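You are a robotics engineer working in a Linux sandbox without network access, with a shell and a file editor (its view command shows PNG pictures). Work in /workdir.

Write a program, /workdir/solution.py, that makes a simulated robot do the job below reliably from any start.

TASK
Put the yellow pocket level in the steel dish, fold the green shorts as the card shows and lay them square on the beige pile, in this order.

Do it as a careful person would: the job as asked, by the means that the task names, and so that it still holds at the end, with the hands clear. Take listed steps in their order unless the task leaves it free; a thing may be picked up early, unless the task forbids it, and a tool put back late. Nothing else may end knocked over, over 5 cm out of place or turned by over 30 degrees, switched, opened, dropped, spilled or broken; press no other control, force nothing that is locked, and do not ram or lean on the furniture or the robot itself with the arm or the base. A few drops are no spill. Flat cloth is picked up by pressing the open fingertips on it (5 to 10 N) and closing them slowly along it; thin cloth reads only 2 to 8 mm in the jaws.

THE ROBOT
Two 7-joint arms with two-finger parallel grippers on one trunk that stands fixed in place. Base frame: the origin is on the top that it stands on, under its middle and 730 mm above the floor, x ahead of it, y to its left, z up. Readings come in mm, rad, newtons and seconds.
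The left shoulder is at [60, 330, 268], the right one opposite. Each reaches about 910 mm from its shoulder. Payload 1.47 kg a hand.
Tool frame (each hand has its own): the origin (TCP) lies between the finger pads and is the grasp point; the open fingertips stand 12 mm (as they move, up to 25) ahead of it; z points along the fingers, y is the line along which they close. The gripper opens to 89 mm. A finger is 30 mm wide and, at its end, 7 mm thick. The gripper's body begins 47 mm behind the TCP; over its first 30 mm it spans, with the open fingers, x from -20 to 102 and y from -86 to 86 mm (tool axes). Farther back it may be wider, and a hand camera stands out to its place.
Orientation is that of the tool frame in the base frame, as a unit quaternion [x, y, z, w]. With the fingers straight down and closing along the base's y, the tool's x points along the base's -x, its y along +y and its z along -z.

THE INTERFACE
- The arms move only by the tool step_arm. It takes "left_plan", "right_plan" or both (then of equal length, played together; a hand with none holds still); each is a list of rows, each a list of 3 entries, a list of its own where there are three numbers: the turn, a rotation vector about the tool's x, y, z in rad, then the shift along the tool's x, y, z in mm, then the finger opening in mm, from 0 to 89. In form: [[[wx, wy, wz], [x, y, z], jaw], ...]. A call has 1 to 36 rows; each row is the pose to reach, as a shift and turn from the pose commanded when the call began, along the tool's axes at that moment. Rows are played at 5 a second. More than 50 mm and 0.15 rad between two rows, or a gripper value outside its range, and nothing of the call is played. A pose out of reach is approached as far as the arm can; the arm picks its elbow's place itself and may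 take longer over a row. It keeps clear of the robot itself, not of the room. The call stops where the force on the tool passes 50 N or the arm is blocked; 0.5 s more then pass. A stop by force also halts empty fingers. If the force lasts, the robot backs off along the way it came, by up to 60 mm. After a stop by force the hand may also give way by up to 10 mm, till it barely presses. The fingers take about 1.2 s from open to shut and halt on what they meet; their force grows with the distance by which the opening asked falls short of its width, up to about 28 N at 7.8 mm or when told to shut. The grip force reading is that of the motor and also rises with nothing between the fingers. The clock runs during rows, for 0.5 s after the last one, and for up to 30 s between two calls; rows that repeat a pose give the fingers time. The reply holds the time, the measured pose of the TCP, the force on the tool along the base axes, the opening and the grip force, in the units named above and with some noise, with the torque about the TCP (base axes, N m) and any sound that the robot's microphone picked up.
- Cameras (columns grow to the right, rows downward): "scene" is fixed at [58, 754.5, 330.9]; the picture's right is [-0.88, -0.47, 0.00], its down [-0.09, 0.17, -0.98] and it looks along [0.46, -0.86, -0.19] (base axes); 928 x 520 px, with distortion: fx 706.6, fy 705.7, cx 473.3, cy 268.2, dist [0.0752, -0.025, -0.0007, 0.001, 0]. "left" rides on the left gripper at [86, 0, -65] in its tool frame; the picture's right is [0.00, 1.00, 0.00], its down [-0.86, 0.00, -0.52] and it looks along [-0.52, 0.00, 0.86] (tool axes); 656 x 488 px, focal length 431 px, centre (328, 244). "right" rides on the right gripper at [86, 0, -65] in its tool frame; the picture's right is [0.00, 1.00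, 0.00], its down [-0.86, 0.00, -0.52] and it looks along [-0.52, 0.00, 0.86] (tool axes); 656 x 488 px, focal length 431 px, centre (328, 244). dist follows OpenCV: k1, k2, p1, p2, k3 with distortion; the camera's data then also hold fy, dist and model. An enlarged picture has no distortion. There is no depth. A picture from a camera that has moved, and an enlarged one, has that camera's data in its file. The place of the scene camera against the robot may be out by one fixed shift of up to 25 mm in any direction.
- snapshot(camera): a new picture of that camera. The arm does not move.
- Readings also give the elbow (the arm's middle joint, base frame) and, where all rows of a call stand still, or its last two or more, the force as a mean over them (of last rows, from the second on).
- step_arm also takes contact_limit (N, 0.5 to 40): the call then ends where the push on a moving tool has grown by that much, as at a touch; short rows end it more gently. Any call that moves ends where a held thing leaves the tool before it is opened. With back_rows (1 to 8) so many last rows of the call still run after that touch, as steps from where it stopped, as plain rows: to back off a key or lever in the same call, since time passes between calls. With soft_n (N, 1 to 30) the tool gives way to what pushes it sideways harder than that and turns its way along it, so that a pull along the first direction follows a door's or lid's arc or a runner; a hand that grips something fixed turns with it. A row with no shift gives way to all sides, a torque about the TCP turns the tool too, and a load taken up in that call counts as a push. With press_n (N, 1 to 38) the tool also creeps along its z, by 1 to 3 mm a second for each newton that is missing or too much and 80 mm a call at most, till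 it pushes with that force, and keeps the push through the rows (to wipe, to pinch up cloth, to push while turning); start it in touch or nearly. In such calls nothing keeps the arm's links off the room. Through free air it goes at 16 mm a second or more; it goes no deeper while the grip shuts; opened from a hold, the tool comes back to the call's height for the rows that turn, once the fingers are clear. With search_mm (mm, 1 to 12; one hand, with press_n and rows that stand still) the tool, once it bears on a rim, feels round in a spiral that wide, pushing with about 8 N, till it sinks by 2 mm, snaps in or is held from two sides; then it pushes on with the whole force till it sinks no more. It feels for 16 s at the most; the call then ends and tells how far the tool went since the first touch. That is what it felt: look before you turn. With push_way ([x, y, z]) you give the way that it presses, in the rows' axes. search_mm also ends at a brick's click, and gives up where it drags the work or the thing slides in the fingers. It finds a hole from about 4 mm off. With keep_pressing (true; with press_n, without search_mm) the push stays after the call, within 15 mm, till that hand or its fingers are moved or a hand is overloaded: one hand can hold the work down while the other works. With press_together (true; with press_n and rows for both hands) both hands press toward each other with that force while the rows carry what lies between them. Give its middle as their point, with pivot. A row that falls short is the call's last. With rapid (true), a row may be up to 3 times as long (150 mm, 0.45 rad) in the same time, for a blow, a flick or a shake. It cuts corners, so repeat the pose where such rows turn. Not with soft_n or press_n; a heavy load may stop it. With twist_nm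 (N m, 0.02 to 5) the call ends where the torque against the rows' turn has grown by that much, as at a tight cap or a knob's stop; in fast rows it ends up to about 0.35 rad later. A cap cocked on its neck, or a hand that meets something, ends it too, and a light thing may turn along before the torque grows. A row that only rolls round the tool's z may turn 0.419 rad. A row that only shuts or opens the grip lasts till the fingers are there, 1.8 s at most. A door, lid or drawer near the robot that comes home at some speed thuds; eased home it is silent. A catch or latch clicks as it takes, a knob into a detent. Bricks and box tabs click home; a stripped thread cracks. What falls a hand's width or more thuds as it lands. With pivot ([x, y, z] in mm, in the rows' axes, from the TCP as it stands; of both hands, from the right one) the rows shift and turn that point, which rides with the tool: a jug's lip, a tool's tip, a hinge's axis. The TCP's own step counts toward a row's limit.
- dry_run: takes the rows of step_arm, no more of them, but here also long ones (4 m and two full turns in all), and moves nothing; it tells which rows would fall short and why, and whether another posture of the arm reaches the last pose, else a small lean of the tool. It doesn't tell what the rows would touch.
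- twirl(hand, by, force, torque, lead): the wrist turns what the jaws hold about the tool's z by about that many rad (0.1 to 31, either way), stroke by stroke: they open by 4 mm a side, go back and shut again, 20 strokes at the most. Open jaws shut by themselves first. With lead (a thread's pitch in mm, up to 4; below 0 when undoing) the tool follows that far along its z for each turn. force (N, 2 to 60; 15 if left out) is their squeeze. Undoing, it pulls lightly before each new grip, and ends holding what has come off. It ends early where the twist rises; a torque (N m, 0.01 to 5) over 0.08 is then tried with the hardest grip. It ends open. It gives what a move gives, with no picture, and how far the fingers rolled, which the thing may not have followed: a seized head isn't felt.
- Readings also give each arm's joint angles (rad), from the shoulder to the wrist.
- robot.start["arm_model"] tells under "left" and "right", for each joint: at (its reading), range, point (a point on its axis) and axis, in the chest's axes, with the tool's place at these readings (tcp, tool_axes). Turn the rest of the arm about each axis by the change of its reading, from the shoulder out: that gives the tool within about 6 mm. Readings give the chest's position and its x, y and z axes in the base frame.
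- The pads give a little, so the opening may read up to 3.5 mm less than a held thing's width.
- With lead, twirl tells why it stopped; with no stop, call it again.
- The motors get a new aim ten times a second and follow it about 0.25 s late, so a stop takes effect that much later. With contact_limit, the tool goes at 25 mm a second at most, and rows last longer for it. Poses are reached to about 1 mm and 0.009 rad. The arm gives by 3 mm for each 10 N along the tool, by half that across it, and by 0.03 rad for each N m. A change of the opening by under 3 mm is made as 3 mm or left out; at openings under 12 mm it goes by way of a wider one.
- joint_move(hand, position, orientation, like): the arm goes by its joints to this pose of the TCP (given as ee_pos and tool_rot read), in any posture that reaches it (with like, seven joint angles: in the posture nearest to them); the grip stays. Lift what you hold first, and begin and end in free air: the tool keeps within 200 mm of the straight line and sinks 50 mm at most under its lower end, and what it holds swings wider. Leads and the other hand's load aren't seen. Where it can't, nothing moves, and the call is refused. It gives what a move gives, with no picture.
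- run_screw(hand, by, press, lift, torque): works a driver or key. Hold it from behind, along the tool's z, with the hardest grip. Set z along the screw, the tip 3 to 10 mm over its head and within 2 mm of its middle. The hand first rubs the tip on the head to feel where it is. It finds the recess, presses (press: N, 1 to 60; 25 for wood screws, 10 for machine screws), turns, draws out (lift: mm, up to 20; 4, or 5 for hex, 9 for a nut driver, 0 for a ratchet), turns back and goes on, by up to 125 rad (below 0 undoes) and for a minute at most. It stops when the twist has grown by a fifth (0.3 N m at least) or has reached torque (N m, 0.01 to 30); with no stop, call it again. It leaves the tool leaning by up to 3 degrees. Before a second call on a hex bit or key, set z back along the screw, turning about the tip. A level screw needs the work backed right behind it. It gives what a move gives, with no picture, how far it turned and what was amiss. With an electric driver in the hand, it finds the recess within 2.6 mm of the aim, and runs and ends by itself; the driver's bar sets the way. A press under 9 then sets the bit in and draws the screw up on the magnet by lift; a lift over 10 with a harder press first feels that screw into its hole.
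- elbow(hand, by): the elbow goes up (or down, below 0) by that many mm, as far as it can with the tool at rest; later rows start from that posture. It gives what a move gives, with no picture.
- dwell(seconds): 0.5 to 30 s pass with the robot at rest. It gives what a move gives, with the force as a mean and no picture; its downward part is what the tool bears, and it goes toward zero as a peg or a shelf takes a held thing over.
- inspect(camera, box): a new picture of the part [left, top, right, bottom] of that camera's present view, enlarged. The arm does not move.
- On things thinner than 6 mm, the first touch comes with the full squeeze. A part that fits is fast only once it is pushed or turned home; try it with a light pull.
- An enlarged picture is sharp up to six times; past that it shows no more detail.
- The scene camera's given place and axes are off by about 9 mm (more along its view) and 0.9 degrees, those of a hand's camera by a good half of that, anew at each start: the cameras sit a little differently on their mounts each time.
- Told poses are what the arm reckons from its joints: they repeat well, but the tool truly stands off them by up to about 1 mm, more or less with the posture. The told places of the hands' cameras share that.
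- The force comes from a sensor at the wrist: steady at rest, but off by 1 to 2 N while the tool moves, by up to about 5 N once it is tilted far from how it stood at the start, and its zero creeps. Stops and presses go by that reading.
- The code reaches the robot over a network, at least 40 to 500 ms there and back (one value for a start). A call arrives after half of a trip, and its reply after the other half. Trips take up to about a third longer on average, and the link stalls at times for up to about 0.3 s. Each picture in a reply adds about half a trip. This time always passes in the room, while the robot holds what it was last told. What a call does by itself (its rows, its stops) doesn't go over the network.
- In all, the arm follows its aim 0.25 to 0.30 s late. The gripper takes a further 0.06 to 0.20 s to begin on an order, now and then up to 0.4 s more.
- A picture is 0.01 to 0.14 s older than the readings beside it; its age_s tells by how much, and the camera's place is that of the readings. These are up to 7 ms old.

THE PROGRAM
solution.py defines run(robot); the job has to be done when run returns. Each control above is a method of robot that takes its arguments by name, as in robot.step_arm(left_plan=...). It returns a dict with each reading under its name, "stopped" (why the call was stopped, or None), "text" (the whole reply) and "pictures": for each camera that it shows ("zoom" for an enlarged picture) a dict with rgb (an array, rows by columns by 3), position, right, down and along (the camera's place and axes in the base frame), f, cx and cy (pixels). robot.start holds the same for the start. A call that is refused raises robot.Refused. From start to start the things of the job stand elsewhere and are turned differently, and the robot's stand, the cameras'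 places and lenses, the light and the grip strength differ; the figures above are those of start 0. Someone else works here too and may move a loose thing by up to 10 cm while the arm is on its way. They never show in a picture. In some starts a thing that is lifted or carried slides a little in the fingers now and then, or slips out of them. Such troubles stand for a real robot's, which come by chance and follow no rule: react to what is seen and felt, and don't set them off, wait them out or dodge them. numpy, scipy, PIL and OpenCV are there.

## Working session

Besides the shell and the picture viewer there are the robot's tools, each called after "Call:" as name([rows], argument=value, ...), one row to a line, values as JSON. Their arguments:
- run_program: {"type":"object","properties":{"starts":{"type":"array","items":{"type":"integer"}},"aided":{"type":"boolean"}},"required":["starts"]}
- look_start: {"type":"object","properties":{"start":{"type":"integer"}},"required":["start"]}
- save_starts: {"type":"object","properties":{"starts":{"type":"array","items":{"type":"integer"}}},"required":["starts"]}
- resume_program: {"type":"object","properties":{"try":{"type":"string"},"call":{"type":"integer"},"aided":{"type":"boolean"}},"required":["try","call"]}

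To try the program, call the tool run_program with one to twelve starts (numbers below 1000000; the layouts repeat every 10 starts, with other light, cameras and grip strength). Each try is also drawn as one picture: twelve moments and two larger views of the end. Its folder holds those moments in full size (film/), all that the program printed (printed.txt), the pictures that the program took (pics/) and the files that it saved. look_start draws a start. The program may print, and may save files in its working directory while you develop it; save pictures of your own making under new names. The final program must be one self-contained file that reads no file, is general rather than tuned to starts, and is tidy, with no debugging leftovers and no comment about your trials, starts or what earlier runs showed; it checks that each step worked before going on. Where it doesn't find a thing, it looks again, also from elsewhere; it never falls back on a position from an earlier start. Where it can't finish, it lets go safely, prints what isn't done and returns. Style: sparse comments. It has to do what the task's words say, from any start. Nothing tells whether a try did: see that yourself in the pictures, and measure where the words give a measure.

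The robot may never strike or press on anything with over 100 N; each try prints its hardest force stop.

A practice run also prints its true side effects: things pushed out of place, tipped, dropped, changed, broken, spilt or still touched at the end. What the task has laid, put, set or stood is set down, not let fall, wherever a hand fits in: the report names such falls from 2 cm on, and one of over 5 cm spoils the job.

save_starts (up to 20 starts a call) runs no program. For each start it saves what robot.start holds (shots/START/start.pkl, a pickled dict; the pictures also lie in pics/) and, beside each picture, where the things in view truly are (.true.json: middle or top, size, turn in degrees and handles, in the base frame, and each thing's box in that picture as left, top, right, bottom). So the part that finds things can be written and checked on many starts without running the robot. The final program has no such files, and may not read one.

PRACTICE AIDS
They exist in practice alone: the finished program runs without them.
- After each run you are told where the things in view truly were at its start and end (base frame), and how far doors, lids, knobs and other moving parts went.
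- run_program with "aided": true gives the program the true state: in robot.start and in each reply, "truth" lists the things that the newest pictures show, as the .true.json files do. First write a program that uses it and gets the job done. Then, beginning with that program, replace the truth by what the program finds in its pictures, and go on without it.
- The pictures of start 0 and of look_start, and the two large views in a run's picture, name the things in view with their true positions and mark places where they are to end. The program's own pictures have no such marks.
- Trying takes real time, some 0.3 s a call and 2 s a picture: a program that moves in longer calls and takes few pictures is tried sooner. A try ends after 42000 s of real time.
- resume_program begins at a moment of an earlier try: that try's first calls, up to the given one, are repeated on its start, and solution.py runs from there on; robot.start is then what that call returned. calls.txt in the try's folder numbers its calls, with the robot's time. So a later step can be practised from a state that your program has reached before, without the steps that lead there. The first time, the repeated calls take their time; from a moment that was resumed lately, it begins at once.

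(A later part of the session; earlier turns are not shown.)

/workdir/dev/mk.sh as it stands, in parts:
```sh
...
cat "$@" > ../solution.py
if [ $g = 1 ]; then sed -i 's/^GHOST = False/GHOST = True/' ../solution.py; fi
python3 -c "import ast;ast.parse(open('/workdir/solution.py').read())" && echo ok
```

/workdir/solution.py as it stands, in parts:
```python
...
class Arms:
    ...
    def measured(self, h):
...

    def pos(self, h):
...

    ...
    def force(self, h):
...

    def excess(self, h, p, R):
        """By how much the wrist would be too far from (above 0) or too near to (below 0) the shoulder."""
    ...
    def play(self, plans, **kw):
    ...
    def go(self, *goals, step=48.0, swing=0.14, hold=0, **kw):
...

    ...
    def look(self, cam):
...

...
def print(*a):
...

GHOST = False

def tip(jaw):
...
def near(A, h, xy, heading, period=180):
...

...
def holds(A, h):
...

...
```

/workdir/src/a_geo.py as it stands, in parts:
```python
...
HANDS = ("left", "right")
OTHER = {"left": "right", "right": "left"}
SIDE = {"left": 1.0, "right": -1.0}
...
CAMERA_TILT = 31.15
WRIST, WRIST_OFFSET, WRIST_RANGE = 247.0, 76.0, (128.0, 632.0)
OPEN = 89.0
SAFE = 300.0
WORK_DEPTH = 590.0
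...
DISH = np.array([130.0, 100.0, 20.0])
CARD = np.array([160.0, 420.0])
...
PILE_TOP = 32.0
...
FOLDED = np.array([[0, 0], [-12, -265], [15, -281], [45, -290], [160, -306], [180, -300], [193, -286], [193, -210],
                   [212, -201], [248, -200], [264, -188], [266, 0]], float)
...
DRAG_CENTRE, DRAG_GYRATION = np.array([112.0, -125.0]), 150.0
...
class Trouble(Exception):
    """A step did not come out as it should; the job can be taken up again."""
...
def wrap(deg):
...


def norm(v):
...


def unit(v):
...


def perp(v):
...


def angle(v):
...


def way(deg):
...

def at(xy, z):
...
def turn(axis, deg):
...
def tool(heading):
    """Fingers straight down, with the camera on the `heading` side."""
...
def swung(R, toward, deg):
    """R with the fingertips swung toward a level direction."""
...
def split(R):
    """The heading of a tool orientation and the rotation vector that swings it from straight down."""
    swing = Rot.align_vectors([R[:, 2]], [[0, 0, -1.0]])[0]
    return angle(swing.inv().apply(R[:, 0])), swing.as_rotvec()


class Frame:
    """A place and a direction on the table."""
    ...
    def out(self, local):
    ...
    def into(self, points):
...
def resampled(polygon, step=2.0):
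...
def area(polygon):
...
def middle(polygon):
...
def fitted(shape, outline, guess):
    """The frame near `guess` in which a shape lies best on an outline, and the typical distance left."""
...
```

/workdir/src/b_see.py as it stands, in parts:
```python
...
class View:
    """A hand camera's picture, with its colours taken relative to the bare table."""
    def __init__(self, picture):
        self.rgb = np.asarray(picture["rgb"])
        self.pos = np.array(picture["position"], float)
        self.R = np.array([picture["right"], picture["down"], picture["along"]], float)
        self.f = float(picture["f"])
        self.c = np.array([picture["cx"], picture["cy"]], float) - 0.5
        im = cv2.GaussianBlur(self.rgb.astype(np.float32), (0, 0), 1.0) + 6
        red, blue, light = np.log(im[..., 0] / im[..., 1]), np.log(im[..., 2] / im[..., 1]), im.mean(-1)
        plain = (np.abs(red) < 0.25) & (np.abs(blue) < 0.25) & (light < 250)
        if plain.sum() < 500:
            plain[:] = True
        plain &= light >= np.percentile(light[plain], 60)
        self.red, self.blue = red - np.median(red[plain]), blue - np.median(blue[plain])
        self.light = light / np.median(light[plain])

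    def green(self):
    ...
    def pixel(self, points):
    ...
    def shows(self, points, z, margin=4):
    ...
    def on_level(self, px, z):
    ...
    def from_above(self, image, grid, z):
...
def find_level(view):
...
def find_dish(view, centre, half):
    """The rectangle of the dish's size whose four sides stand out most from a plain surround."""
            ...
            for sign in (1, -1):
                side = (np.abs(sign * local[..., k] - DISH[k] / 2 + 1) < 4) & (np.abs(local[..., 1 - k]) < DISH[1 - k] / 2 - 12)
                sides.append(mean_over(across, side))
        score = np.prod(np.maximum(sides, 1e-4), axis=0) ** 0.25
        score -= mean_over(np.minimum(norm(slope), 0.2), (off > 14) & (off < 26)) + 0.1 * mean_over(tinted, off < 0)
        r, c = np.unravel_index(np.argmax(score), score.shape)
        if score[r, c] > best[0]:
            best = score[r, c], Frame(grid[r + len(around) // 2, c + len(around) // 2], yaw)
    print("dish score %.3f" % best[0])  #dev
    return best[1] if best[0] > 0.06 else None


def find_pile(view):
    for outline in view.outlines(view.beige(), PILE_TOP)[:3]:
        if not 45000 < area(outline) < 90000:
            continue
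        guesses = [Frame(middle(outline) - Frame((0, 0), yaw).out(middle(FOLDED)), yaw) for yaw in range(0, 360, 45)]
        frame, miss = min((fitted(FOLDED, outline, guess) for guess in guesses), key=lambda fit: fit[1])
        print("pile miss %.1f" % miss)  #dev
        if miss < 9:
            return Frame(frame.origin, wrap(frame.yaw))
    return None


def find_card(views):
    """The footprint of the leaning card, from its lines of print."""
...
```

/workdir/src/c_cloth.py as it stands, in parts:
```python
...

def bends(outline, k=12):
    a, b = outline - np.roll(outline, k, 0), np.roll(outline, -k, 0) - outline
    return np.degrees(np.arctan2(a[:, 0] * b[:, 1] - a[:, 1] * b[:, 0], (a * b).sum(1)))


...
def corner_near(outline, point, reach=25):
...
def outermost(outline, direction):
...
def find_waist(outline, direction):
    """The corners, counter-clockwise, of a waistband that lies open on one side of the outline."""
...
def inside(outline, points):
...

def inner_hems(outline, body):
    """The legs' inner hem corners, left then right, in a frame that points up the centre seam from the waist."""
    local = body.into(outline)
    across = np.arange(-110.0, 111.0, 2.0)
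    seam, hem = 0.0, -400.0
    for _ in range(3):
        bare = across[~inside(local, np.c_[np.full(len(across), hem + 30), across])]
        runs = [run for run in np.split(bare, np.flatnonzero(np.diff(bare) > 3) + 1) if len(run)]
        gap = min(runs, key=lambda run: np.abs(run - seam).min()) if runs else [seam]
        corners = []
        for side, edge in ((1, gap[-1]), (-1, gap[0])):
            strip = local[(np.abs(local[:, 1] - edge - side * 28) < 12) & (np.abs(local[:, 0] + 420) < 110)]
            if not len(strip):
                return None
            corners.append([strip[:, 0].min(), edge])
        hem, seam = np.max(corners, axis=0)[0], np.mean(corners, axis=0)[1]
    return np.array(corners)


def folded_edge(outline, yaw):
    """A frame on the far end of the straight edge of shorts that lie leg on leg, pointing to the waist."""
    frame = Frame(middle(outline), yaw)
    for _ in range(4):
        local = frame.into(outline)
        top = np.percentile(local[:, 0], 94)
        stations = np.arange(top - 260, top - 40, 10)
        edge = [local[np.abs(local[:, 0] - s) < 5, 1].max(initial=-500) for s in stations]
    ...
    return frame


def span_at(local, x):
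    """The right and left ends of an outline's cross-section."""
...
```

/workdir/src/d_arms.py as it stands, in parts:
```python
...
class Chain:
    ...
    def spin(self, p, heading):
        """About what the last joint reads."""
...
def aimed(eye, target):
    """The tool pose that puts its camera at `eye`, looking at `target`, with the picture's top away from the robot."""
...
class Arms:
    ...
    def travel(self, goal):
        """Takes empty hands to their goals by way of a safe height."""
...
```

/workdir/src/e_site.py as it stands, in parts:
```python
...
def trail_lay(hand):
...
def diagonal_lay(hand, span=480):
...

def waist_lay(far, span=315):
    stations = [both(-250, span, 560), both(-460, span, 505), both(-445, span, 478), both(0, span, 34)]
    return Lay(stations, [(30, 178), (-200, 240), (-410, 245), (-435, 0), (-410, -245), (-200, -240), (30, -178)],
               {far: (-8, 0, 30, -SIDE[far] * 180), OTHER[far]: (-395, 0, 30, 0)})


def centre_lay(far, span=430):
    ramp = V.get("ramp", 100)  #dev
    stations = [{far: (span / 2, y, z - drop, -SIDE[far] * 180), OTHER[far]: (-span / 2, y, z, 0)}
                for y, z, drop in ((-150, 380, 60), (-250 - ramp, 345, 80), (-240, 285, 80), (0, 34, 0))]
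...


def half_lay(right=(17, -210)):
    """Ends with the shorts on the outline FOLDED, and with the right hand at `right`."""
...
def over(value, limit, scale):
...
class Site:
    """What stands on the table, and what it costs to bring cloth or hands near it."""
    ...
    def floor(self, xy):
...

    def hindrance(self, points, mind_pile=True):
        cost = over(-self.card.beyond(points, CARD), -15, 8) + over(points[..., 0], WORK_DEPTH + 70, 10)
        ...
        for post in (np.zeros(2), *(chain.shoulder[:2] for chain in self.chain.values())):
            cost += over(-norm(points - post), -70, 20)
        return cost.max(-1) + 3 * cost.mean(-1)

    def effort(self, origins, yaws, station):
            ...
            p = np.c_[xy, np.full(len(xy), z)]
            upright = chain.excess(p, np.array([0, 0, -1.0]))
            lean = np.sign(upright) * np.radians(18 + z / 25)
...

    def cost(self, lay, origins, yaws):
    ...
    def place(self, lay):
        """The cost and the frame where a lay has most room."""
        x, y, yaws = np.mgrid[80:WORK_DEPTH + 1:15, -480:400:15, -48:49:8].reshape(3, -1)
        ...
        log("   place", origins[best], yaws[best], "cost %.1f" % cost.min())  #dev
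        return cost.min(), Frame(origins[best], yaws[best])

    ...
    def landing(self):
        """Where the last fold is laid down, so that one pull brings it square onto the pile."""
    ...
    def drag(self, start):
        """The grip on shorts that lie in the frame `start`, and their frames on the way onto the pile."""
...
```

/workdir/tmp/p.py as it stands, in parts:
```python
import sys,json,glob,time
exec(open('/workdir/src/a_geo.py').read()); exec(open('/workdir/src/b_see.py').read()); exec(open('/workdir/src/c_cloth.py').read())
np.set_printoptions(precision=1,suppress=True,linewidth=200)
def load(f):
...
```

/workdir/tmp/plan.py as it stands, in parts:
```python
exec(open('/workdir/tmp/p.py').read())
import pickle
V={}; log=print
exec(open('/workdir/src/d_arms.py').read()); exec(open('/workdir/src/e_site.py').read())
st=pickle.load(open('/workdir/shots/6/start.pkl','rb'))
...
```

View /workdir/tmp/a.png

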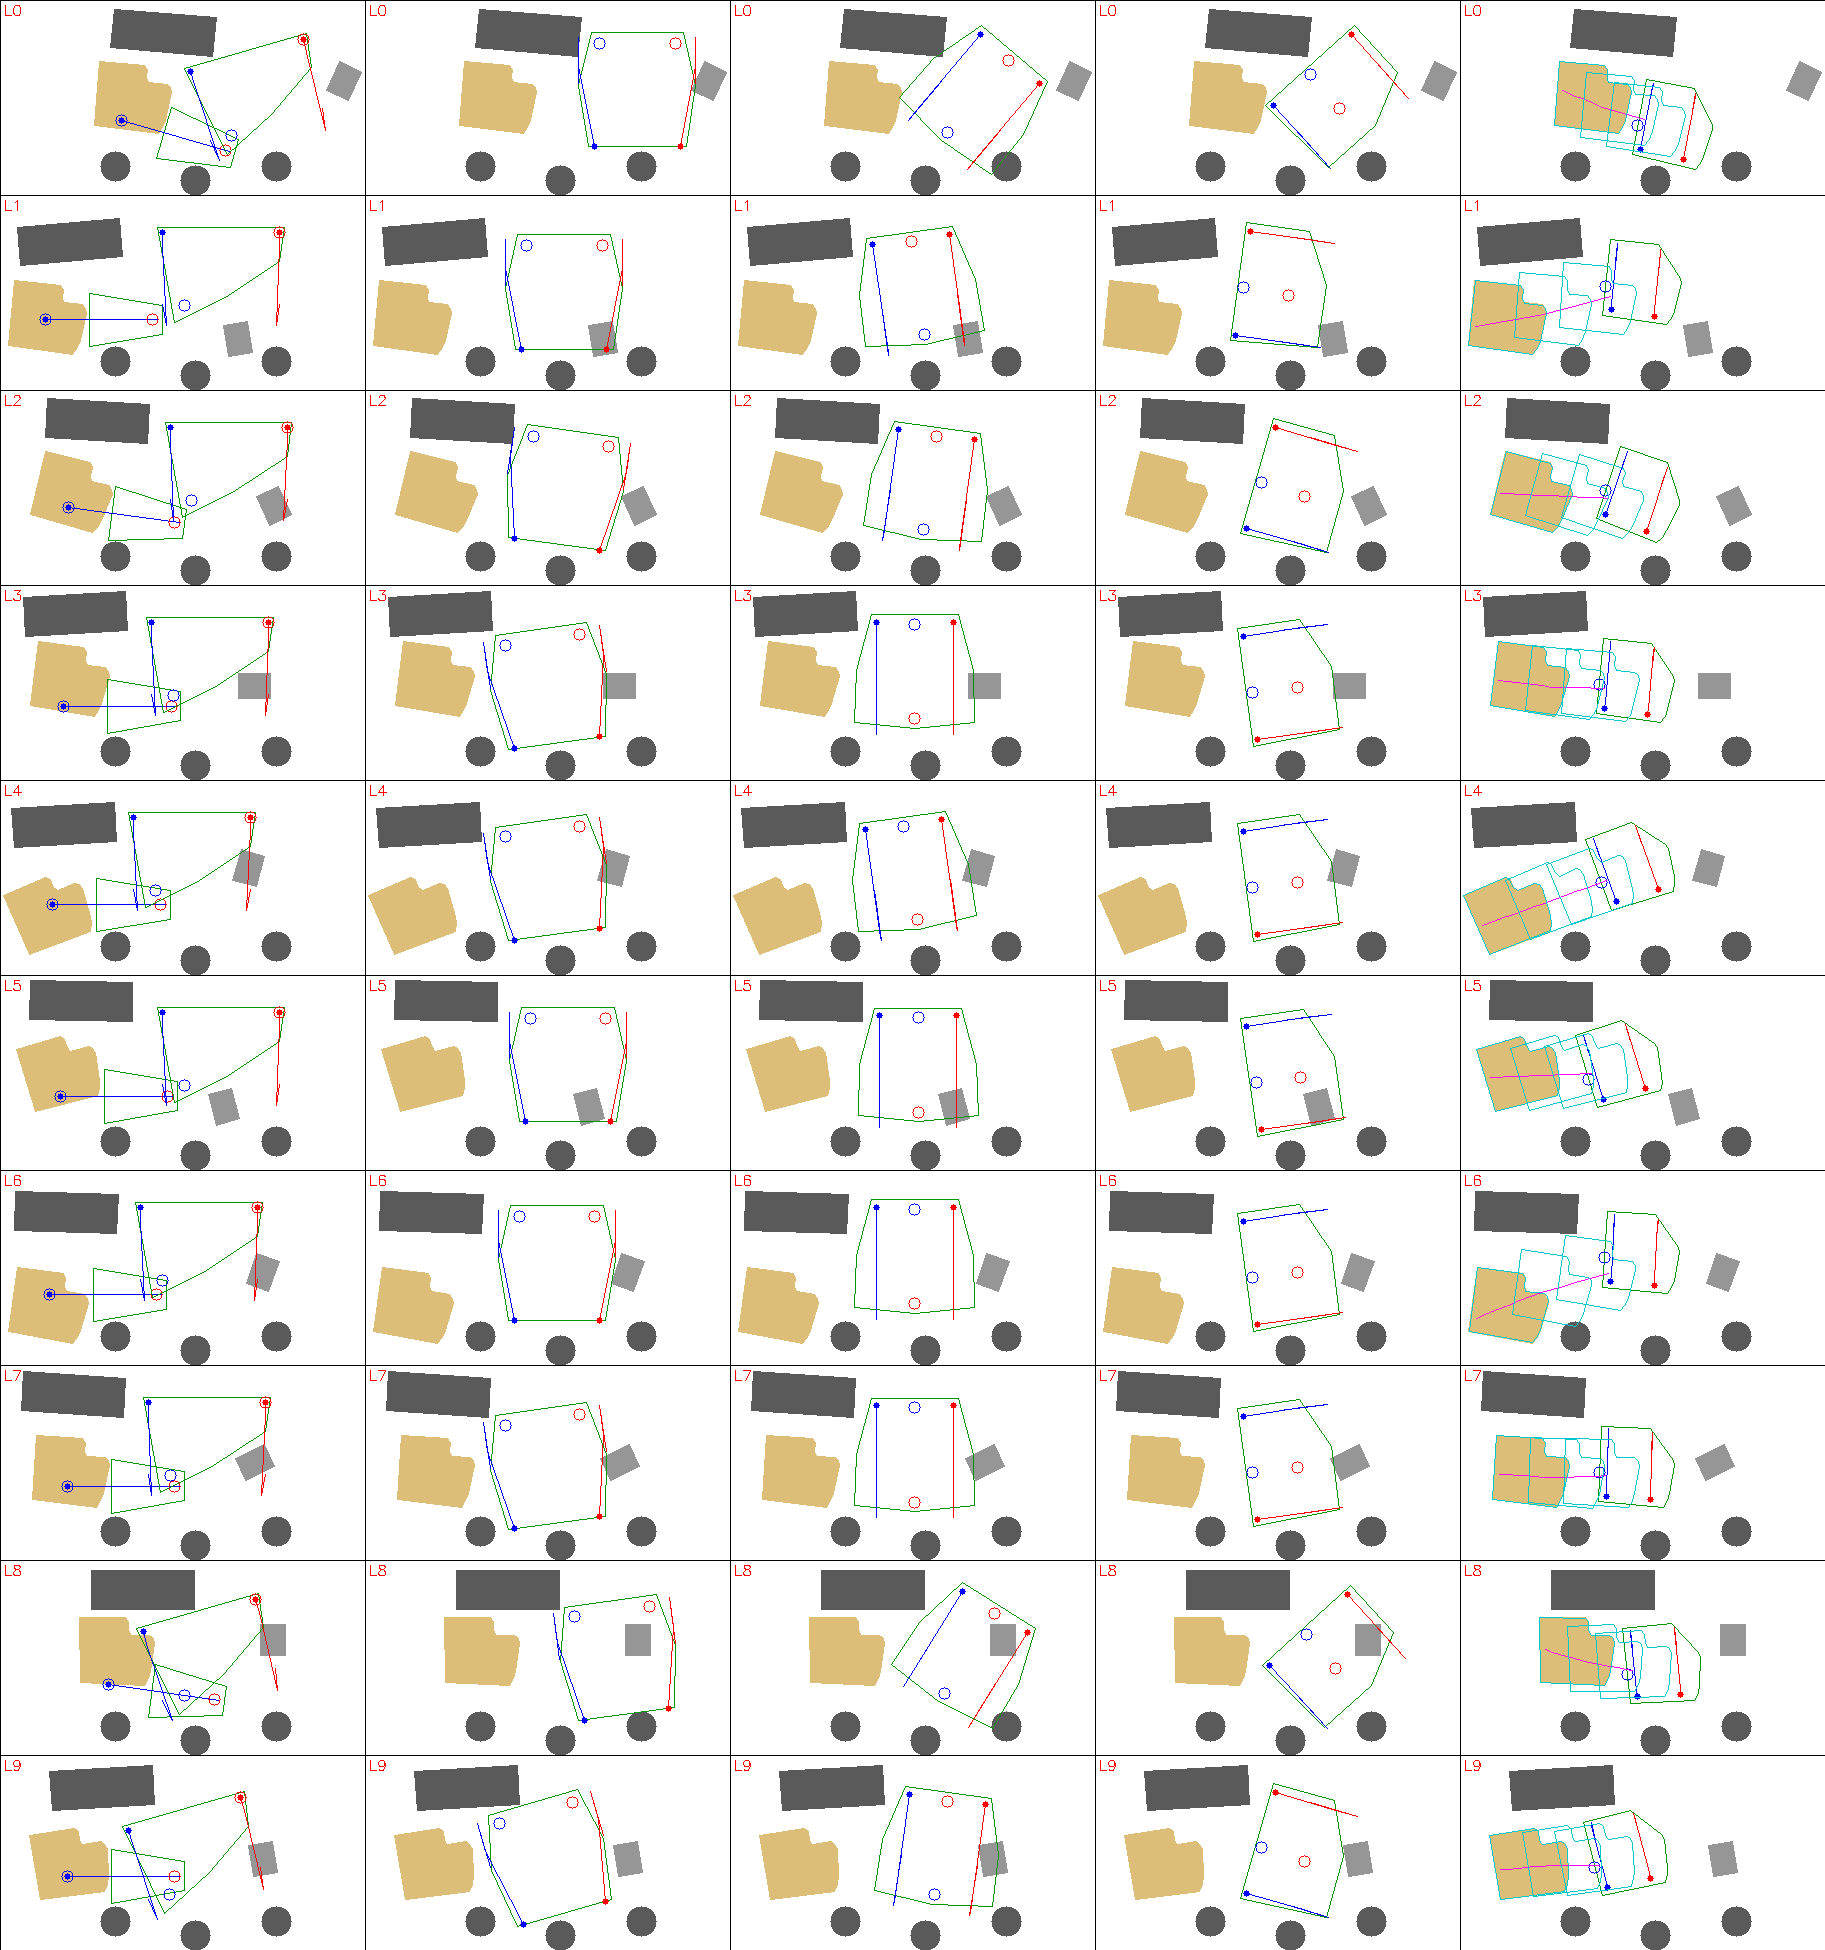

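```bash
cd /workdir; python3 - <<'E'
s=open('/workdir/src/e_site.py').read()
s=s.replace("def waist_lay(far, span=315):","def waist_lay(span=315):").replace('{far: (-8, 0, 30, -SIDE[far] * 180), OTHER[far]: (-395, 0, 30, 0)})','{"left": (-395, 0, 30, 0), "right": (-8, 0, 30, 180)})')
s=s.replace("def centre_lay(far, span=430):","def centre_lay(span=430):").replace('{far: (span / 2, y, z - drop, -SIDE[far] * 180), OTHER[far]: (-span / 2, y, z, 0)}','{"left": (-span / 2, y, z, 0), "right": (span / 2, y, z - drop, 180)}')
s=s.replace("""            cost += over(-norm(points - post), -70, 20)
""","""            cost += over(-norm(points - post), -70, 20) + over(-norm(points - post), -150, 120)
""")
s=s.replace('"""The cost and the frame where a lay has most room."""','"""The frame in which a lay has most room."""').replace("return cost.min(), Frame(origins[best], yaws[best])","return Frame(origins[best], yaws[best])")
open('/workdir/src/e_site.py','w').write(s)

s=open('/workdir/src/c_cloth.py').read()
a=s.index("def inner_hems"); b=s.index("def folded_edge")
s=s[:a]+'''def inner_hems(view, body, seam=0.0):
    """The legs' inner hem corners, left then right, in a frame on the waistband that points away from the legs."""
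    along, across = np.arange(-540.0, -340.0, 2.0), seam + np.arange(-130.0, 131.0, 2.0)
    grid = body.out(np.dstack(np.meshgrid(along, across, indexing="ij")))
    cloth = cv2.medianBlur((view.from_above(view.green(), grid, 4) > 0.5).astype(np.uint8), 5) > 0
    ends = np.where(cloth.any(0), along[cloth.argmax(0)], 0)
    hem = max(np.percentile(ends[side], 20) for side in (across > seam + 40, across < seam - 40))
    bare = across[ends > hem + 34]
    runs = [run for run in np.split(bare, np.flatnonzero(np.diff(bare) > 3) + 1) if len(run)]
    gap = min(runs, key=lambda run: np.abs(run - seam).min()) if runs else [seam]
    strips = [(ends[np.abs(across - edge - side * 26) < 12], edge) for side, edge in ((1, gap[-1]), (-1, gap[0]))]
    if hem > -385 or not all(len(strip) and np.median(strip) < -385 for strip, _ in strips):
        return None
    return np.array([[np.median(strip), edge] for strip, edge in strips])


'''+s[b:]
s+='''

def misfit(outline, frame):
    """How far an outline sticks out beyond a folded pair in that frame, and how far it stays short of one."""
    local, shape = frame.into(outline), resampled(FOLDED)
    beyond = cKDTree(shape).query(local)[0] * ~inside(shape, local)
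    short = cKDTree(local).query(shape)[0] * ~inside(local, shape)
    return np.percentile(beyond, 99), np.percentile(short, 99)
'''
open('/workdir/src/c_cloth.py','w').write(s)
E
cat > src/f_job.py <<'E'


# The job

Grip = namedtuple("Grip", "point heading jaw")
SURVEY = (("right", (300, -330)), ("left", (330, 80)), ("left", (300, 560)))
SEARCH = (("right", (200, -200)), ("right", (260, -580)), ("left", (430, 330)), ("left", (200, 680)), ("right", (440, -120)))


def fingertips(jaw):
    """How far the fingertips stand ahead of the TCP."""
    return 25 - 13 * (jaw / OPEN) ** 2


class Job:
    def __init__(self, robot):
        self.arms = Arms(robot)
        self.site = self.level = self.shorts_at = None

    def look_down(self, xy, hand=None, height=660):
        hand = hand or ("left" if xy[1] > -110 else "right")
        other = OTHER[hand]
        goal = {hand: (*aimed(at(xy, height), at(xy, 0)), OPEN)}
        if not self.arms.holds(other):
            goal[other] = (np.array([280, SIDE[other] * 400, 400]), tool(0), OPEN)
        self.arms.travel(goal)
        return self.arms.look(hand)

    def survey(self):
        views, card, dish, pile = [], None, None, None
        for hand, xy in SURVEY + SEARCH:
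            view = self.look_down(xy, hand)
            views.append(view)
            self.level = self.level or find_level(view)
            pile = pile or find_pile(view)
            dish = dish or find_dish(view, xy, 330)
            heap = shorts_in(view)
            if heap is not None and self.shorts_at is None:
                self.shorts_at = middle(heap)
            card = find_card(views[1:]) if len(views) >= len(SURVEY) else None
            if card and dish and pile and self.level and self.shorts_at is not None:
                break
        log("survey", *map(fs, (card, dish, pile, self.level)), self.shorts_at)  #dev
        if not (card and dish and pile):
            raise Trouble("the card, the dish and the pile were not all found")
        self.site = Site(self.arms.chain, card, dish, pile)

    # The level

    def seek(self, find, near, height):
        """Looks for a thing where it was last seen, then all over the table."""
        spots = [(None, np.maximum(near.origin, [150, -900]), height)] if near else []
        for hand, xy, z in spots + [(hand, xy, 660) for hand, xy in SURVEY[:2] + SEARCH]:
            found = find(self.look_down(xy, hand, z), xy)
            if found:
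                return found
        return None

    def level_is_in(self):
        dish = self.seek(lambda view, xy: find_dish(view, xy, 260), self.site.dish, 470)
        if not dish:
            raise Trouble("the dish is not to be seen")
        self.site.dish = dish
        self.level = find_level(self.arms.look(self.looker)) or self.seek(lambda view, xy: find_level(view), self.level, 470)
        if not self.level:
            raise Trouble("the level is not to be seen")
        ends = self.level.out([[32, 0], [-32, 0]])
        log("level", fs(self.level), "dish", fs(dish), dish.beyond(ends, DISH)); tr(self, "level", "dish")  #dev
        return (dish.beyond(ends, DISH) < -2).all()

    def level_grip(self, hand):
        """The grip nearest the level's middle that keeps the fingers off the dish's rim."""
        heading = min((self.level.yaw, self.level.yaw + 180), key=lambda h: abs(self.arms.chain[hand].spin(self.level.origin, h)))
        best = None
        for shift in (0, 12, -12, 24, -24):
            for jaw in (48, 32):
                pads = [(shift + x, side * (jaw / 2 + y)) for x in (-15, 0, 15) for y in (0, 7) for side in (1, -1)]
                room = min(np.abs(self.site.dish.beyond(self.level.out(pads), DISH)).min(), 14) + 0.1 * (jaw - abs(shift))
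                if best is None or room > best[0]:
                    best = room, Grip(self.level.out([shift, 0]), heading, jaw), shift
        return best[1:]

    def move_level(self):
        arms, dish = self.arms, self.site.dish
        hand = min(("right", "left"), key=lambda h: sum(abs(arms.chain[h].excess(at(f.origin, 30), DOWN)) for f in (self.level, dish)))
        for _ in range(4):
            grip, shift = self.level_grip(hand)
            self.hover({hand: grip._replace(jaw=OPEN)}, 130)
            seen, before = find_level(arms.look(hand)), self.level
            if not seen:
                return
            self.level = seen
            if norm(seen.origin - before.origin) < 20:
                break
        grip, shift = self.level_grip(hand)
        arms.go({hand: (at(grip.point, 64), tool(grip.heading), grip.jaw)}, hold=1)
        arms.go({hand: (at(grip.point, 29),)}, contact_limit=6)
        arms.go({hand: (None, None, 0)}, hold=1)
        note(self, "level gripped")  #dev
        if 12 < arms.gap(hand) < 38:
            low = arms.pos(hand)[2]
            heading = min((dish.yaw, dish.yaw + 180), key=lambda h: abs(arms.chain[hand].spin(dish.origin, h)) / 4 + abs(wrap(h - grip.heading)))
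            spot = dish.origin + shift * way(heading) * np.cos(np.radians(grip.heading - self.level.yaw))
            arms.go({hand: (at(arms.pos(hand), low + 29),)}, {hand: (at(spot, low + 29), tool(heading))}, step=25, hold=1)
            if arms.gap(hand) > 12:
                arms.go({hand: (at(arms.pos(hand), low + 3),)}, contact_limit=4)
            self.level = Frame(arms.pos(hand), heading)
        note(self, "level carried")  #dev
        arms.go({hand: (None, None, max(arms.gap(hand), 18) + 14)}, {hand: (arms.pos(hand) + [0, 0, 60],)})

    def put_level(self):
        for _ in range(6):
            if self.level_is_in():
                return
            self.move_level()
        if not self.level_is_in():
            raise Trouble("the level won't go into the dish")

    # Handling cloth

    def hover(self, grips, height=170):
        goal = {hand: (at(grip.point, height), tool(grip.heading), grip.jaw) for hand, grip in grips.items()}
        for hand in HANDS:
            if hand not in goal and not self.arms.holds(hand):
                goal[hand] = (np.array([280, SIDE[hand] * 400, 400]), tool(0), OPEN)
        self.arms.travel(goal)

    def touch(self, grips, press, thick=0):
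        """Sets the fingertips down on cloth."""
        arms = self.arms
        low = {hand: (at(g.point, self.site.floor(g.point) + fingertips(g.jaw) + 11 + thick), tool(g.heading), g.jaw) for hand, g in grips.items()}
        arms.go({hand: (p + [0, 0, 48], R, jaw) for hand, (p, R, jaw) in low.items()}, low)
        if GHOST: return  #dev
        for _ in range(3):
            arms.play({hand: [(*arms.told[hand], g.jaw)] * 3 for hand, g in grips.items()}, press_n=press)
            note(self, "touch")  #dev
            if all(arms.force(hand)[2] > 0.6 * press for hand in grips):
                break

    def pinch(self, grips, press=8, thick=0):
        arms = self.arms
        for _ in range(2):
            self.touch(grips, press, thick)
            rows = {}
            for hand, grip in grips.items():
                p, R = arms.told[hand]
                jaws = [*np.linspace(grip.jaw, 14, 8)[1:], 0, 0, 0]
                rows[hand] = [(p + 0.6 * (k % 2 == 0) * R[:, 0], R, jaw) for k, jaw in enumerate(jaws)]
                if not V.get("quick", 1): rows[hand] = [(p, R, jaw) for jaw in [*np.linspace(grip.jaw, 0, 6)[1:], 0]]  #dev
            if GHOST: arms.play(rows); return  #dev
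            arms.play(rows, press_n=press)
            note(self, "pinched")  #dev
            grips = {hand: grip for hand, grip in grips.items() if not arms.holds(hand)}
            if not grips:
                return
            arms.go({hand: (arms.pos(hand) + [0, 0, 45],) for hand in grips})
            grips = {hand: grip._replace(jaw=min(grip.jaw + 14, OPEN)) for hand, grip in grips.items()}
            press += 2
        raise Trouble("the fingers caught no cloth")

    def stroke(self, hand, grip, shift, press, by=0.0, thick=0):
        """Slides cloth along under the fingertips."""
        arms = self.arms
        self.hover({hand: grip}, 110)
        self.touch({hand: grip}, press, thick)
        arms.go({hand: (arms.pos(hand) + at(shift, 0), tool(grip.heading + by))}, step=12, hold=1, **pressing(press))
        note(self, "stroked")  #dev
        arms.go({hand: (arms.pos(hand) + [0, 0, 45],)})

    def carry(self, frame, stations, step=44):
        arms = self.arms
        goals = [{hand: (at(frame.out(s[:2]), s[2]), tool(frame.yaw + s[3])) for hand, s in station.items()} for station in stations]
        if any(arms.pos(hand)[2] < 100 < goal[0][2] for hand, goal in goals[0].items()):
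            goals.insert(0, {hand: (at(arms.pos(hand), max(arms.pos(hand)[2], 115)),) for hand in goals[0]})
        reached = arms.go(*goals, step=step, hold=1)
        note(self, "carried")  #dev
        if not all(arms.holds(hand) for hand in stations[0]):
            raise Trouble("the cloth slipped out of the fingers")
        if not reached and any(norm(arms.pos(hand) - goal[0]) > 40 for hand, goal in goals[-1].items()):
            raise Trouble("the hands were held up")

    def spacing(self):
        return norm(self.arms.pos("left") - self.arms.pos("right"))

    def hang_and_lay(self, make_lay, span, most, step):
        """Lifts the cloth with both hands, draws them apart till it is taut, and lays it down."""
        frame = self.site.place(make_lay(most))
        self.carry(frame, make_lay(span).stations[:1])
        while span < most:
            tension = (self.arms.force("right") - self.arms.force("left")) @ unit(self.arms.pos("left") - self.arms.pos("right")) / 2
            if tension > 1.1:
                break
            span = min(span + step, most)
            self.carry(frame, make_lay(span).stations[:1])
        glance(self)  #dev
        self.carry(frame, make_lay(span).stations[1:2], 36)
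        self.carry(frame, make_lay(span).stations[2:], 40)
        return frame

    def release(self, hands, jaw=44):
        arms = self.arms
        arms.go({hand: (None, None, jaw) for hand in hands}, {hand: (arms.pos(hand) - 60 * arms.told[hand][1][:, 2],) for hand in hands}, step=30)

    def let_go(self):
        """Sets down whatever the hands hold, over free table, and lifts them."""
        arms = self.arms
        holding = [hand for hand in HANDS if arms.holds(hand)]
        if holding and self.site and any(arms.pos(hand)[2] > 120 for hand in holding):
            frame = self.site.place(waist_lay())
            for x, z in ((-300, 420), (-120, 80)):
                arms.go({hand: (at(frame.out([x, SIDE[hand] * 130 * (len(holding) - 1)]), z), tool(frame.yaw - SIDE[hand] * 90)) for hand in holding})
        if holding:
            self.release(holding)
        arms.go({hand: (at(arms.pos(hand), max(arms.pos(hand)[2], SAFE)), None, OPEN) for hand in HANDS})

    def outline_below(self, xy, hand=None, height=680, z=6):
        self.view = self.look_down(xy, hand, height)
        outline = shorts_in(self.view, z)
        outline = ghost_outline(self, outline)  #dev
        if outline is None:
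            raise Trouble("the shorts are not where they should be")
        return outline

    def whole_outline(self, xy, z=6, height=680):
        """Looks at the shorts till all of them are in view."""
        for spot in (xy, *(xy for _, xy in SURVEY + SEARCH)):
            for _ in range(3):
                self.view = self.look_down(np.clip(spot, [170, -600], [420, 700]), None, height)
                outline = shorts_in(self.view, z)
                outline = ghost_outline(self, outline)  #dev
                if outline is None:
                    break
                self.shorts_at = spot = middle(outline)
                if self.view.shows(outline, z).mean() > 0.97:
                    break
            if outline is not None:
                return outline
        raise Trouble("the shorts are not to be seen")

    # Spreading

    def corner_grip(self, hand, corner):
        point, ahead, behind = corner
        if abs(ahead @ behind) < 0.6:
            ways = [Grip(point + 22 * edge + 18 * side * perp(edge), angle(edge), 54) for edge, side in ((ahead, 1), (behind, -1))]
        else:
            inward = unit(perp(ahead) - perp(behind) + ahead + behind)
            ways = [Grip(point + 27 * inward, angle(inward) + flip, 46) for flip in (0, 180)]
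        return min(ways, key=lambda grip: abs(self.arms.chain[hand].spin(grip.point, grip.heading)))

    def closer_look(self, hand, corner):
        outline = shorts_in(self.arms.look(hand), 5, 2000)
        if GHOST: return corner  #dev
        seen = outline is not None and corner_near(outline, corner.point)
        if not seen:
            raise Trouble("the corner is no longer there")
        log("   corner", hand, corner.point, "->", seen.point, "%.0f" % np.degrees(np.arccos(seen.ahead @ seen.behind)))  #dev
        return seen

    def take_corner(self, hand, corner):
        self.hover({hand: self.corner_grip(hand, corner)})
        self.pinch({hand: self.corner_grip(hand, self.closer_look(hand, corner))})

    def untangle(self, outline):
        """Hanging by one corner brings out the next: from the waist to one hem, then to the other, and back to the waist."""
        site = self.site
        corners = [outermost(outline, direction) for direction in (0, 40, -40, 90, -90, 180)]
        corner = next((c for c in corners if site.clear(c.point)), corners[0])
        hand = "left" if corner.point[1] > -230 else "right"
        self.take_corner(hand, corner)
        for _ in range(3):
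            other, side = OTHER[hand], SIDE[hand]
            frame = site.place(trail_lay(hand))
            self.carry(frame, trail_lay(hand).stations)
            ghost(self, "T", frame, side)  #dev
            outline = self.outline_below(frame.out([0, -side * 70]), other, 480)
            keep(self, "T", outline)  #dev
            self.take_corner(other, outermost(outline, frame.yaw - side * 90))
            frame = self.hang_and_lay(lambda span: diagonal_lay(hand, span), min(self.spacing(), 480), 480, 40)
            self.release([hand])
            ghost(self, "B", frame, side)  #dev
            outline = self.outline_below(frame.out([-190, side * 40]), hand, 620)
            keep(self, "B", outline)  #dev
            if find_waist(outline, frame.yaw + 180):
                self.release([other])
                return middle(outline)
            corner = outermost(outline, frame.yaw + 180 - side * 30)
            x, y = frame.into(corner.point)
            if x < -160 and side * y > -40 and site.clear(corner.point):
                self.take_corner(hand, corner)
                frame = self.hang_and_lay(hem_lay, min(self.spacing(), 480), 480, 40)
                self.release(HANDS)
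                ghost(self, "H", frame)  #dev
                return frame.out([230, 0])
            hand = other
        raise Trouble("no hem corner came free")

    def waist_grips(self, corners):
        """Grips on the two ends of the waistband, with each camera toward the other hand."""
        chord, grips = unit(corners[1].point - corners[0].point), []
        for corner, edge, side in ((corners[0], corners[0].ahead, 1), (corners[1], corners[1].behind, -1)):
            edge = edge if side * edge @ chord > 0.75 else side * chord
            grips.append(Grip(corner.point + 22 * edge + V.get("winset", 22) * side * perp(edge), angle(edge), 56))
        return grips

    def lay_by_waist(self, corners):
        hands = HANDS if corners[0].point[1] > corners[1].point[1] else HANDS[::-1]
        self.hover(dict(zip(hands, self.waist_grips(corners))))
        corners = [self.closer_look(hand, corner) for hand, corner in zip(hands, corners)]
        self.pinch(dict(zip(hands, self.waist_grips(corners))))
        frame = self.hang_and_lay(waist_lay, min(self.spacing(), 310) - 10, 335, 12)
        self.release(HANDS)
        ghost(self, "C", frame)  #dev
        return frame

    def spread(self):
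        """Returns a frame on the waistband of the flat shorts, and their inner hem corners in it."""
        outline = self.whole_outline(self.shorts_at)
        keep(self, "A", outline)  #dev
        for _ in range(6):
            waist = next(filter(None, (find_waist(outline, direction) for direction in (0, -35, 35, 180))), None)
            if not waist or not all(self.site.clear(corner.point) for corner in waist):
                outline = self.whole_outline(self.untangle(outline))
                keep(self, "H", outline)  #dev
                continue
            frame = self.lay_by_waist(waist)
            outline = self.whole_outline(frame.out([-235, 0]))
            keep(self, "C", outline)  #dev
            waist = find_waist(outline, frame.yaw)
            if waist:
                body = Frame((waist[0].point + waist[1].point) / 2, angle(waist[1].point - waist[0].point) - 90)
                hems = inner_hems(self.view, body)
                hems = ghost_hems(hems)  #dev
                widths = np.abs([span_at(body.into(outline), x) for x in (-200, -330)])
                log("spread", fs(body), "area %.0f" % area(outline), "widths", widths.ravel(), "hems", None if hems is None else hems.ravel())  #dev
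                if hems is not None and area(outline) > 185000 and widths.min() > 180:
                    return body, hems
        raise Trouble("the shorts won't lie flat")

    # Folding

    def leg_on_leg(self, body, hems):
        """Lifts the shorts by their centre line, so that the legs hang together, and lays them down so."""
        for _ in range(2):
            (x_left, y_left), (x_right, y_right) = hems
            if y_left - y_right < 40 and abs(x_left - x_right) < 14:
                break
            side = 1 if x_left > x_right else -1
            short, long = hems[::side]
            start, end = body.out(short + [32, side * 32]), body.out(long + [32, side * 48])
            self.stroke("left", Grip(start, body.yaw, 20), end - start, V.get("slide", 5))
            self.hover({"left": Grip(body.out(long + [30, 0]), body.yaw, OPEN)}, 210)
            hems = inner_hems(self.arms.look("left"), body, long[1] + side * 8)
            hems = ghost_hems(hems, True); log("   hems", None if hems is None else hems.ravel())  #dev
            if hems is None:
                raise Trouble("the hems have got out of shape")
        hem = body.out([hems[:, 0].max() + 24, hems[:, 1].mean()])
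        grips = {"left": Grip(hem, body.yaw, np.clip(hems[0, 1] - hems[1, 1] + 48, 60, OPEN)), "right": Grip(body.out([-V.get("cinset", 26), 0]), body.yaw + 180, 48)}
        self.hover(grips, 120)
        self.pinch(grips)
        frame = self.hang_and_lay(centre_lay, self.spacing() + 10, 450, 14)
        self.release(HANDS)
        ghost(self, "D", frame)  #dev
        return frame

    def halve(self, frame):
        """Lifts the shorts along the second fold and lays them down with the waist on top."""
        outline = self.whole_outline(frame.out([-10, -110]), 8, 620)
        edge = folded_edge(outline, frame.yaw)
        local = edge.into(outline)
        length, width = -local[:, 0].min(), -span_at(local, -275)[0]
        keep(self, "D", outline); log("leg on leg", fs(edge), "length %.0f width %.0f area %.0f" % (length, width, area(outline)), np.array([span_at(local, x) for x in (-30, -150, -275, -400)]).ravel())  #dev
        if not (440 < length < 535 and 215 < width < 295 and 95000 < area(outline) < 135000):
            raise Trouble("the legs don't lie on each other")
        left, right = np.array([-V.get("line", 266), -26.0]), np.array([-V.get("line", 266) - V.get("skew", 8), 42 - width])
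        grips = {hand: Grip(edge.out(point), edge.yaw + 90, V.get("djaw", 76)) for hand, point in zip(HANDS, (left, right))}
        self.hover(grips, 120)
        self.pinch(grips, 9, 6)
        frame = self.site.landing()
        stations = half_lay(np.array([25, -31]) + right - left).stations
        self.carry(frame, stations[:2], 36)
        glance(self)  #dev
        self.carry(frame, stations[2:], 40)
        self.release(HANDS)
        ghost(self, "F", frame)  #dev
        return frame

    def folded_pose(self, guess, z):
        outline = self.whole_outline(guess.out(middle(FOLDED)), z, 560)
        frame, miss = fitted(FOLDED, outline, guess)
        keep(self, "F", outline, frame.out(FOLDED), self.site.pile.out(FOLDED), z=z); log("folded", fs(frame), "miss %.1f" % miss, "own", np.array(misfit(outline, frame)), "pile", fs(self.site.pile), np.array(misfit(outline, self.site.pile)), "offset", self.site.pile.into(frame.origin), "box", frame.into(outline).min(0), frame.into(outline).max(0))  #dev
        if miss > 14:
            raise Trouble("the folded shorts are out of shape")
        return frame, outline

    def pile_up(self, frame):
        arms, site = self.arms, self.site
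        site.pile = find_pile(self.look_down(site.pile.out(middle(FOLDED)), "left", 560 + PILE_TOP)) or site.pile
        frame, outline = self.folded_pose(frame, 12)
        grip, frames = site.drag(frame)
        edge = span_at(frame.into(outline), grip[0])[1]
        deep, jaw, tilt = V.get("deep", 46), V.get("deep", 46) + 12, V.get("tilt", 40)
        grips = {"left": Grip(frame.out([grip[0], edge - deep + jaw / 2]), frame.yaw, jaw)}
        self.hover(grips, 120)
        self.pinch(grips, 9, 12)
        held = [grip[0], edge - deep + 10 + 0.4 * tilt]
        poses = [{"left": (at(f.out(held), V.get("high", 84)), swung(tool(f.yaw), way(f.yaw - 90), tilt))} for f in frames[::2]]
        arms.go(*poses, step=24, hold=1)
        note(self, "dragged"); glance(self)  #dev
        if not arms.holds("left"):
            raise Trouble("the cloth slipped out of the fingers")
        arms.go({"left": (at(arms.pos("left"), 72),)}, {"left": (at(arms.pos("left"), 78), None, 40)})
        self.release(["left"], 46)
        ghost(self, "F", site.pile)  #dev
        frame, outline = self.folded_pose(site.pile, PILE_TOP + 12)
        experiments(self, frame, outline, grip)  #dev

    def fold(self):
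        for _ in range(ATTEMPTS):
            try:
                return self.pile_up(self.halve(self.leg_on_leg(*self.spread())))
            except Trouble as why:
                print("Starting the shorts over:", why)
                log("TROUBLE", why)  #dev
                self.let_go()
        raise Trouble("the shorts are not folded neatly on the pile")


def run(robot):
    setup(robot)  #dev
    job = Job(robot)
    try:
        job.survey()
        job.put_level()
        job.fold()
        job.put_level()
    except (Trouble, robot.Refused) as why:
        print("Not done:", why)
    job.let_go()
E
python3 - <<'E'
s=open('/workdir/src/f_job.py').read()
s=s.replace("""        self.level = find_level(self.arms.look(self.looker)) or""","""        self.level = find_level(self.view) or""")
s=s.replace("""        self.arms.travel(goal)
        return self.arms.look(hand)
""","""        self.arms.travel(goal)
        self.view = self.arms.look(hand)
        return self.view
""").replace("self.site = self.level = self.shorts_at = None","self.site = self.level = self.shorts_at = self.view = None")
s=s.replace("""        self.view = self.look_down(xy, hand, height)
        outline = shorts_in(self.view, z)
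""","""        outline = shorts_in(self.look_down(xy, hand, height), z)
""").replace("""                self.view = self.look_down(np.clip(spot, [170, -600], [420, 700]), None, height)
                outline = shorts_in(self.view, z)
""","""                outline = shorts_in(self.look_down(np.clip(spot, [170, -600], [420, 700]), None, height), z)
""")
open('/workdir/src/f_job.py','w').write(s)
s=open('/workdir/src/c_cloth.py').read()
s=s.replace('''

def bends(''','''

def shorts_in(view, z=6, least=20000):
    outlines = view.outlines(view.green(), z)
    return outlines[0] if outlines and area(outlines[0]) > least else None


def bends(''',1)
open('/workdir/src/c_cloth.py','w').write(s)
s=open('/workdir/src/e_site.py').read()
s=s.replace('''    def hindrance(''','''    def clear(self, xy):
        """Whether a hand can go down there."""
        return (xy[0] < WORK_DEPTH + 45 and self.card.beyond(xy, CARD) > 35 and self.dish.beyond(xy, DISH) > 25 and norm(xy) > 115
                and all(norm(xy - chain.shoulder[:2]) > 125 for chain in self.chain.values()))

    def hindrance(''').replace("np.array([0, 0, -1.0])","DOWN")
open('/workdir/src/e_site.py','w').write(s)
s=open('/workdir/src/a_geo.py').read()
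s=s.replace("OPEN = 89.0\n","DOWN = np.array([0.0, 0.0, -1.0])\nOPEN = 89.0\n").replace("[[0, 0, -1.0]]","[DOWN]")
open('/workdir/src/a_geo.py','w').write(s)
s=open('/workdir/src/b_see.py').read()
s=s.replace('print("dish score','log("   dish score').replace('print("pile miss','log("   pile miss')
open('/workdir/src/b_see.py','w').write(s)
s=open('/workdir/tmp/p.py').read()
open('/workdir/tmp/p.py','w').write("log=print; V={}\n"+s)
E
cat > src/z_dev.py <<'E'


# ---- development overlay
import time, builtins, traceback
np.set_printoptions(precision=1, suppress=True, linewidth=220)
GHOST = False
ATTEMPTS = 2
LIMIT = 9000
V = {}
T0 = time.time()
_log = open("log.txt", "w")
STATE = {"n": 0, "ghost": None, "truth": None, "slid": False}

def log(*a):
    builtins.print(*a, file=_log, flush=True)

def fs(f):
    return "None" if f is None else "(%.0f,%.0f,%.1f)" % (*f.origin, f.yaw)

def note(job, tag):
    A = job.arms
    log("  ", tag, "t=%.1f real=%.0f" % (A.last["time_s"], time.time() - T0), *["| %s %s g%.1f F%s" % (h[0], A.measured(h)[0].round().astype(int).tolist(), A.gap(h), A.force(h).round(1).tolist()) for h in HANDS if A.jaw[h] < 88 or tag == "touch" and A.pos(h)[2] < 100])

def tr(job, *names):
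    for t in STATE["truth"] or []:
        if any(n in t["name"] for n in names):
            log("      T", t["name"][:12], *["%s=%s" % (k, str(t[k]).replace(".0", "").replace(" ", "")) for k in ("centre", "top", "yaw", "own_corners", "top_z", "lies_open") if k in t])

def _look(self, hand):
    r = self.robot.snapshot(camera=hand)
    STATE["truth"] = r.get("truth")
    return View(r["pictures"][hand])
Arms.look = _look

def keep(job, tag, outline, *marks, z=6):
    STATE["n"] += 1
    v = job.view
    c = v.on_level(np.array([v.c]), z)[0]
    half, mm = (260, 0.8) if tag == "F" else (360, 1.1)
    s = np.arange(half, -half, -mm)
    U, W = np.meshgrid(s, s, indexing="ij")
    px = v.pixel(np.dstack([c[0] + U, c[1] + W, np.full_like(U, z)])).astype(np.float32)
    im = cv2.remap(v.rgb, px[..., 0], px[..., 1], cv2.INTER_LINEAR)[:, :, ::-1].copy()
    for m, col in zip(marks, ((255, 80, 0), (0, 0, 255))):
        cv2.polylines(im, [((half - (m - c))[:, ::-1] / mm).round().astype(np.int32)], True, col, 1)
    cv2.imwrite("k%02d%s.png" % (STATE["n"], tag), im)
    log("== k%02d%s t=%.1f real=%.0f area %.0f" % (STATE["n"], tag, job.arms.last["time_s"], time.time() - T0, area(outline)))
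    tr(job, "green", *(["beige"] if tag == "F" else []))
    if time.time() - T0 > LIMIT and tag in "AHT":
        raise job.arms.robot.Refused("time limit")

def glance(job):
    if not GHOST:
        STATE["truth"] = job.arms.robot.snapshot(camera="scene").get("truth"); tr(job, "green")

def pressing(press):
    return {} if GHOST else {"press_n": press}

def ghost_floor(arms, hand):
    return 125 if GHOST and STATE.get("cloth") else -99

def ghost(job, kind, frame, side=1):
    if not GHOST: return
    P = {"T": [(0, -side * 130), (90, side * 30), (90, side * 300), (-90, side * 300), (-90, side * 30)],
         "B": [(20, side * 260), (-150, side * 240), (-320, side * 158), (-230, -side * 30), (-100, -side * 60), (-100, -side * 240), (20, -side * 260)],
         "H": [(445, 175), (220, 235), (0, 180), (0, -180), (220, -235), (445, -175)],
         "C": [(25, 178), (-200, 240), (-410, 245), (-435, 35), (-230, 0), (-435, -35), (-410, -245), (-200, -240), (25, -178)],
         "D": [(-240, 20), (-250, -250), (0, -232), (250, -160), (250, 20)], "F": FOLDED}[kind]
    P = resampled(frame.out(np.array(P, float)))
    STATE["ghost"] = P if area(P) > 0 else P[::-1]

def ghost_outline(job, outline):
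    STATE["cloth"] = True
    return STATE["ghost"] if GHOST and STATE["ghost"] is not None else outline

def ghost_hems(hems, after=False):
    return np.array([[-455., 8 if after else 35], [-450, -8 if after else -35]]) if GHOST else hems

def side_look(job, frame):
    A = job.arms
    c = frame.out([120, -130])
    eye = at(frame.out([120, -520]), 190)
    along = unit(at(c, 45) - eye); top = unit([0, 0, 1] - along * along[2])
    R = np.array([top, np.cross(along, top), along]).T @ turn("y", CAMERA_TILT)
    glance(job)

def experiments(job, frame, outline, grip):
    if GHOST: return
    site, A = job.site, job.arms
    z = PILE_TOP + 12
    glance(job)
    for kind in V.get("after", ""):
        if kind == "n":
            off = site.pile.out(DRAG_CENTRE) - frame.out(DRAG_CENTRE)
            by = wrap(site.pile.yaw - frame.yaw)
            d = unit(off) @ frame.axes.T
            spot = DRAG_CENTRE + V.get("lead", 70) * d
            shift = site.pile.out(spot) - frame.out(spot)
            heading = min((angle(off), angle(off) + 180), key=lambda h: abs(A.chain["left"].spin(frame.out(spot), h)))
            log("NUDGE at", spot, "by", shift @ frame.axes.T, "%.1f" % by, "press", V.get("npress", 5))
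            job.stroke("left", Grip(frame.out(spot), heading, OPEN), shift, V.get("npress", 5), by, 14)
        if kind == "p":
            for spot, h in (([grip[0], -28], 90), ([25, -40], 0), ([20, -215], 0), ([240, -50], 0), ([235, -150], 0)):
                log("PAT", spot)
                g = {"left": Grip(frame.out(spot), frame.yaw + h, 16)}
                A.go({"left": (at(A.pos("left"), min(A.pos("left")[2], 400)),)}); job.hover(g, 130) if A.pos("left")[2] > 200 else A.go({"left": (at(g["left"].point, 125), tool(g["left"].heading))})
                job.touch(g, 4, 16)
                A.go({"left": (at(A.pos("left"), 125),)}); glance(job)
        frame, outline = job.folded_pose(frame, z)

def setup(robot):
    V.update(variant(robot))
    log("variant", V)
    if GHOST:
        Arms.holds = lambda self, hand: self.jaw[hand] == 0
    inner = Job.fold
    def fold(self):
        try: return inner(self)
        except (Trouble, robot.Refused) as e: log("END", e); raise
        except Exception: log(traceback.format_exc()); raise
    Job.fold = fold
E
cat > src/variants.py <<'E'

def variant(robot):
    return {}
E
cat > build.py <<'E'
import sys,re,ast
parts=['a_geo','b_see','c_cloth','d_arms','e_site','f_job']
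s=''.join(open(f'/workdir/src/{p}.py').read() for p in parts)
mode=sys.argv[1]
if mode=='final':
    s=''.join(l for l in s.splitlines(True) if not l.rstrip().endswith('#dev'))
    assert not re.search(r'\bV\.get|GHOST|pressing\(|\blog\(',s.replace('np.log(','')), re.findall(r'.*(?:V\.get|GHOST|pressing\(|[^.]\blog\().*',s)
else:
    s+=open('/workdir/src/z_dev.py').read()+open('/workdir/src/variants.py').read()
    if mode=='ghost': s=s.replace('\nGHOST = False','\nGHOST = True').replace('\nATTEMPTS = 2','\nATTEMPTS = 1')
ast.parse(s)
open('/workdir/solution.py','w').write(s); print('ok',len(s.splitlines()))
E
python3 build.py ghost; python3 -m pyflakes solution.py 2>/dev/null | head; cat > tmp/q.py <<'E'
exec(open('/workdir/tmp/p.py').read())
for s in (6,16,56,96):
    fs_=[f for f in sorted(glob.glob(f'/workdir/runs/019_start{s}/pics/*_left.png'))]
    i=[i for i,f in enumerate(fs_) if (lambda j: j['position'][2]>590 and abs(j['position'][0]-350)<5)(json.load(open(f[:-4]+'.json')))][0]
    v=load(fs_[i]); P=shorts_in(v); w=find_waist(P,0)
    body=Frame((w[0].point+w[1].point)/2,angle(w[1].point-w[0].point)-90)
    print(s,fs(body),area(P),np.array([span_at(body.into(P),x) for x in (-200,-330)]).ravel(),inner_hems(v,body).ravel(),inner_hems(load(fs_[i+1]),body).ravel())
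E
python3 tmp/q.py
```

```text
ok 1311
6 (592,32,0.4) 202620.92544602096 [-210.   254.6 -239.   267. ] [-450.   16. -432.  -34.] [-450.   16. -432.  -34.]
16 (604,55,2.8) 214022.9639491164 [-245.3  253.3 -258.7  267.6] [-472.   36. -436.  -16.] [-468.   34. -432.  -16.]
56 (596,62,4.2) 209352.95660199106 [-259.4  249.6 -276.3  269.2] [-452.   38. -452.  -42.] [-452.   36. -444.  -44.]
96 (598,39,2.6) 194731.37005821528 [-242.6  245.3 -244.7  264.5] [-432.   32. -426.  -22.] [-440.   36. -432.  -16.]
```

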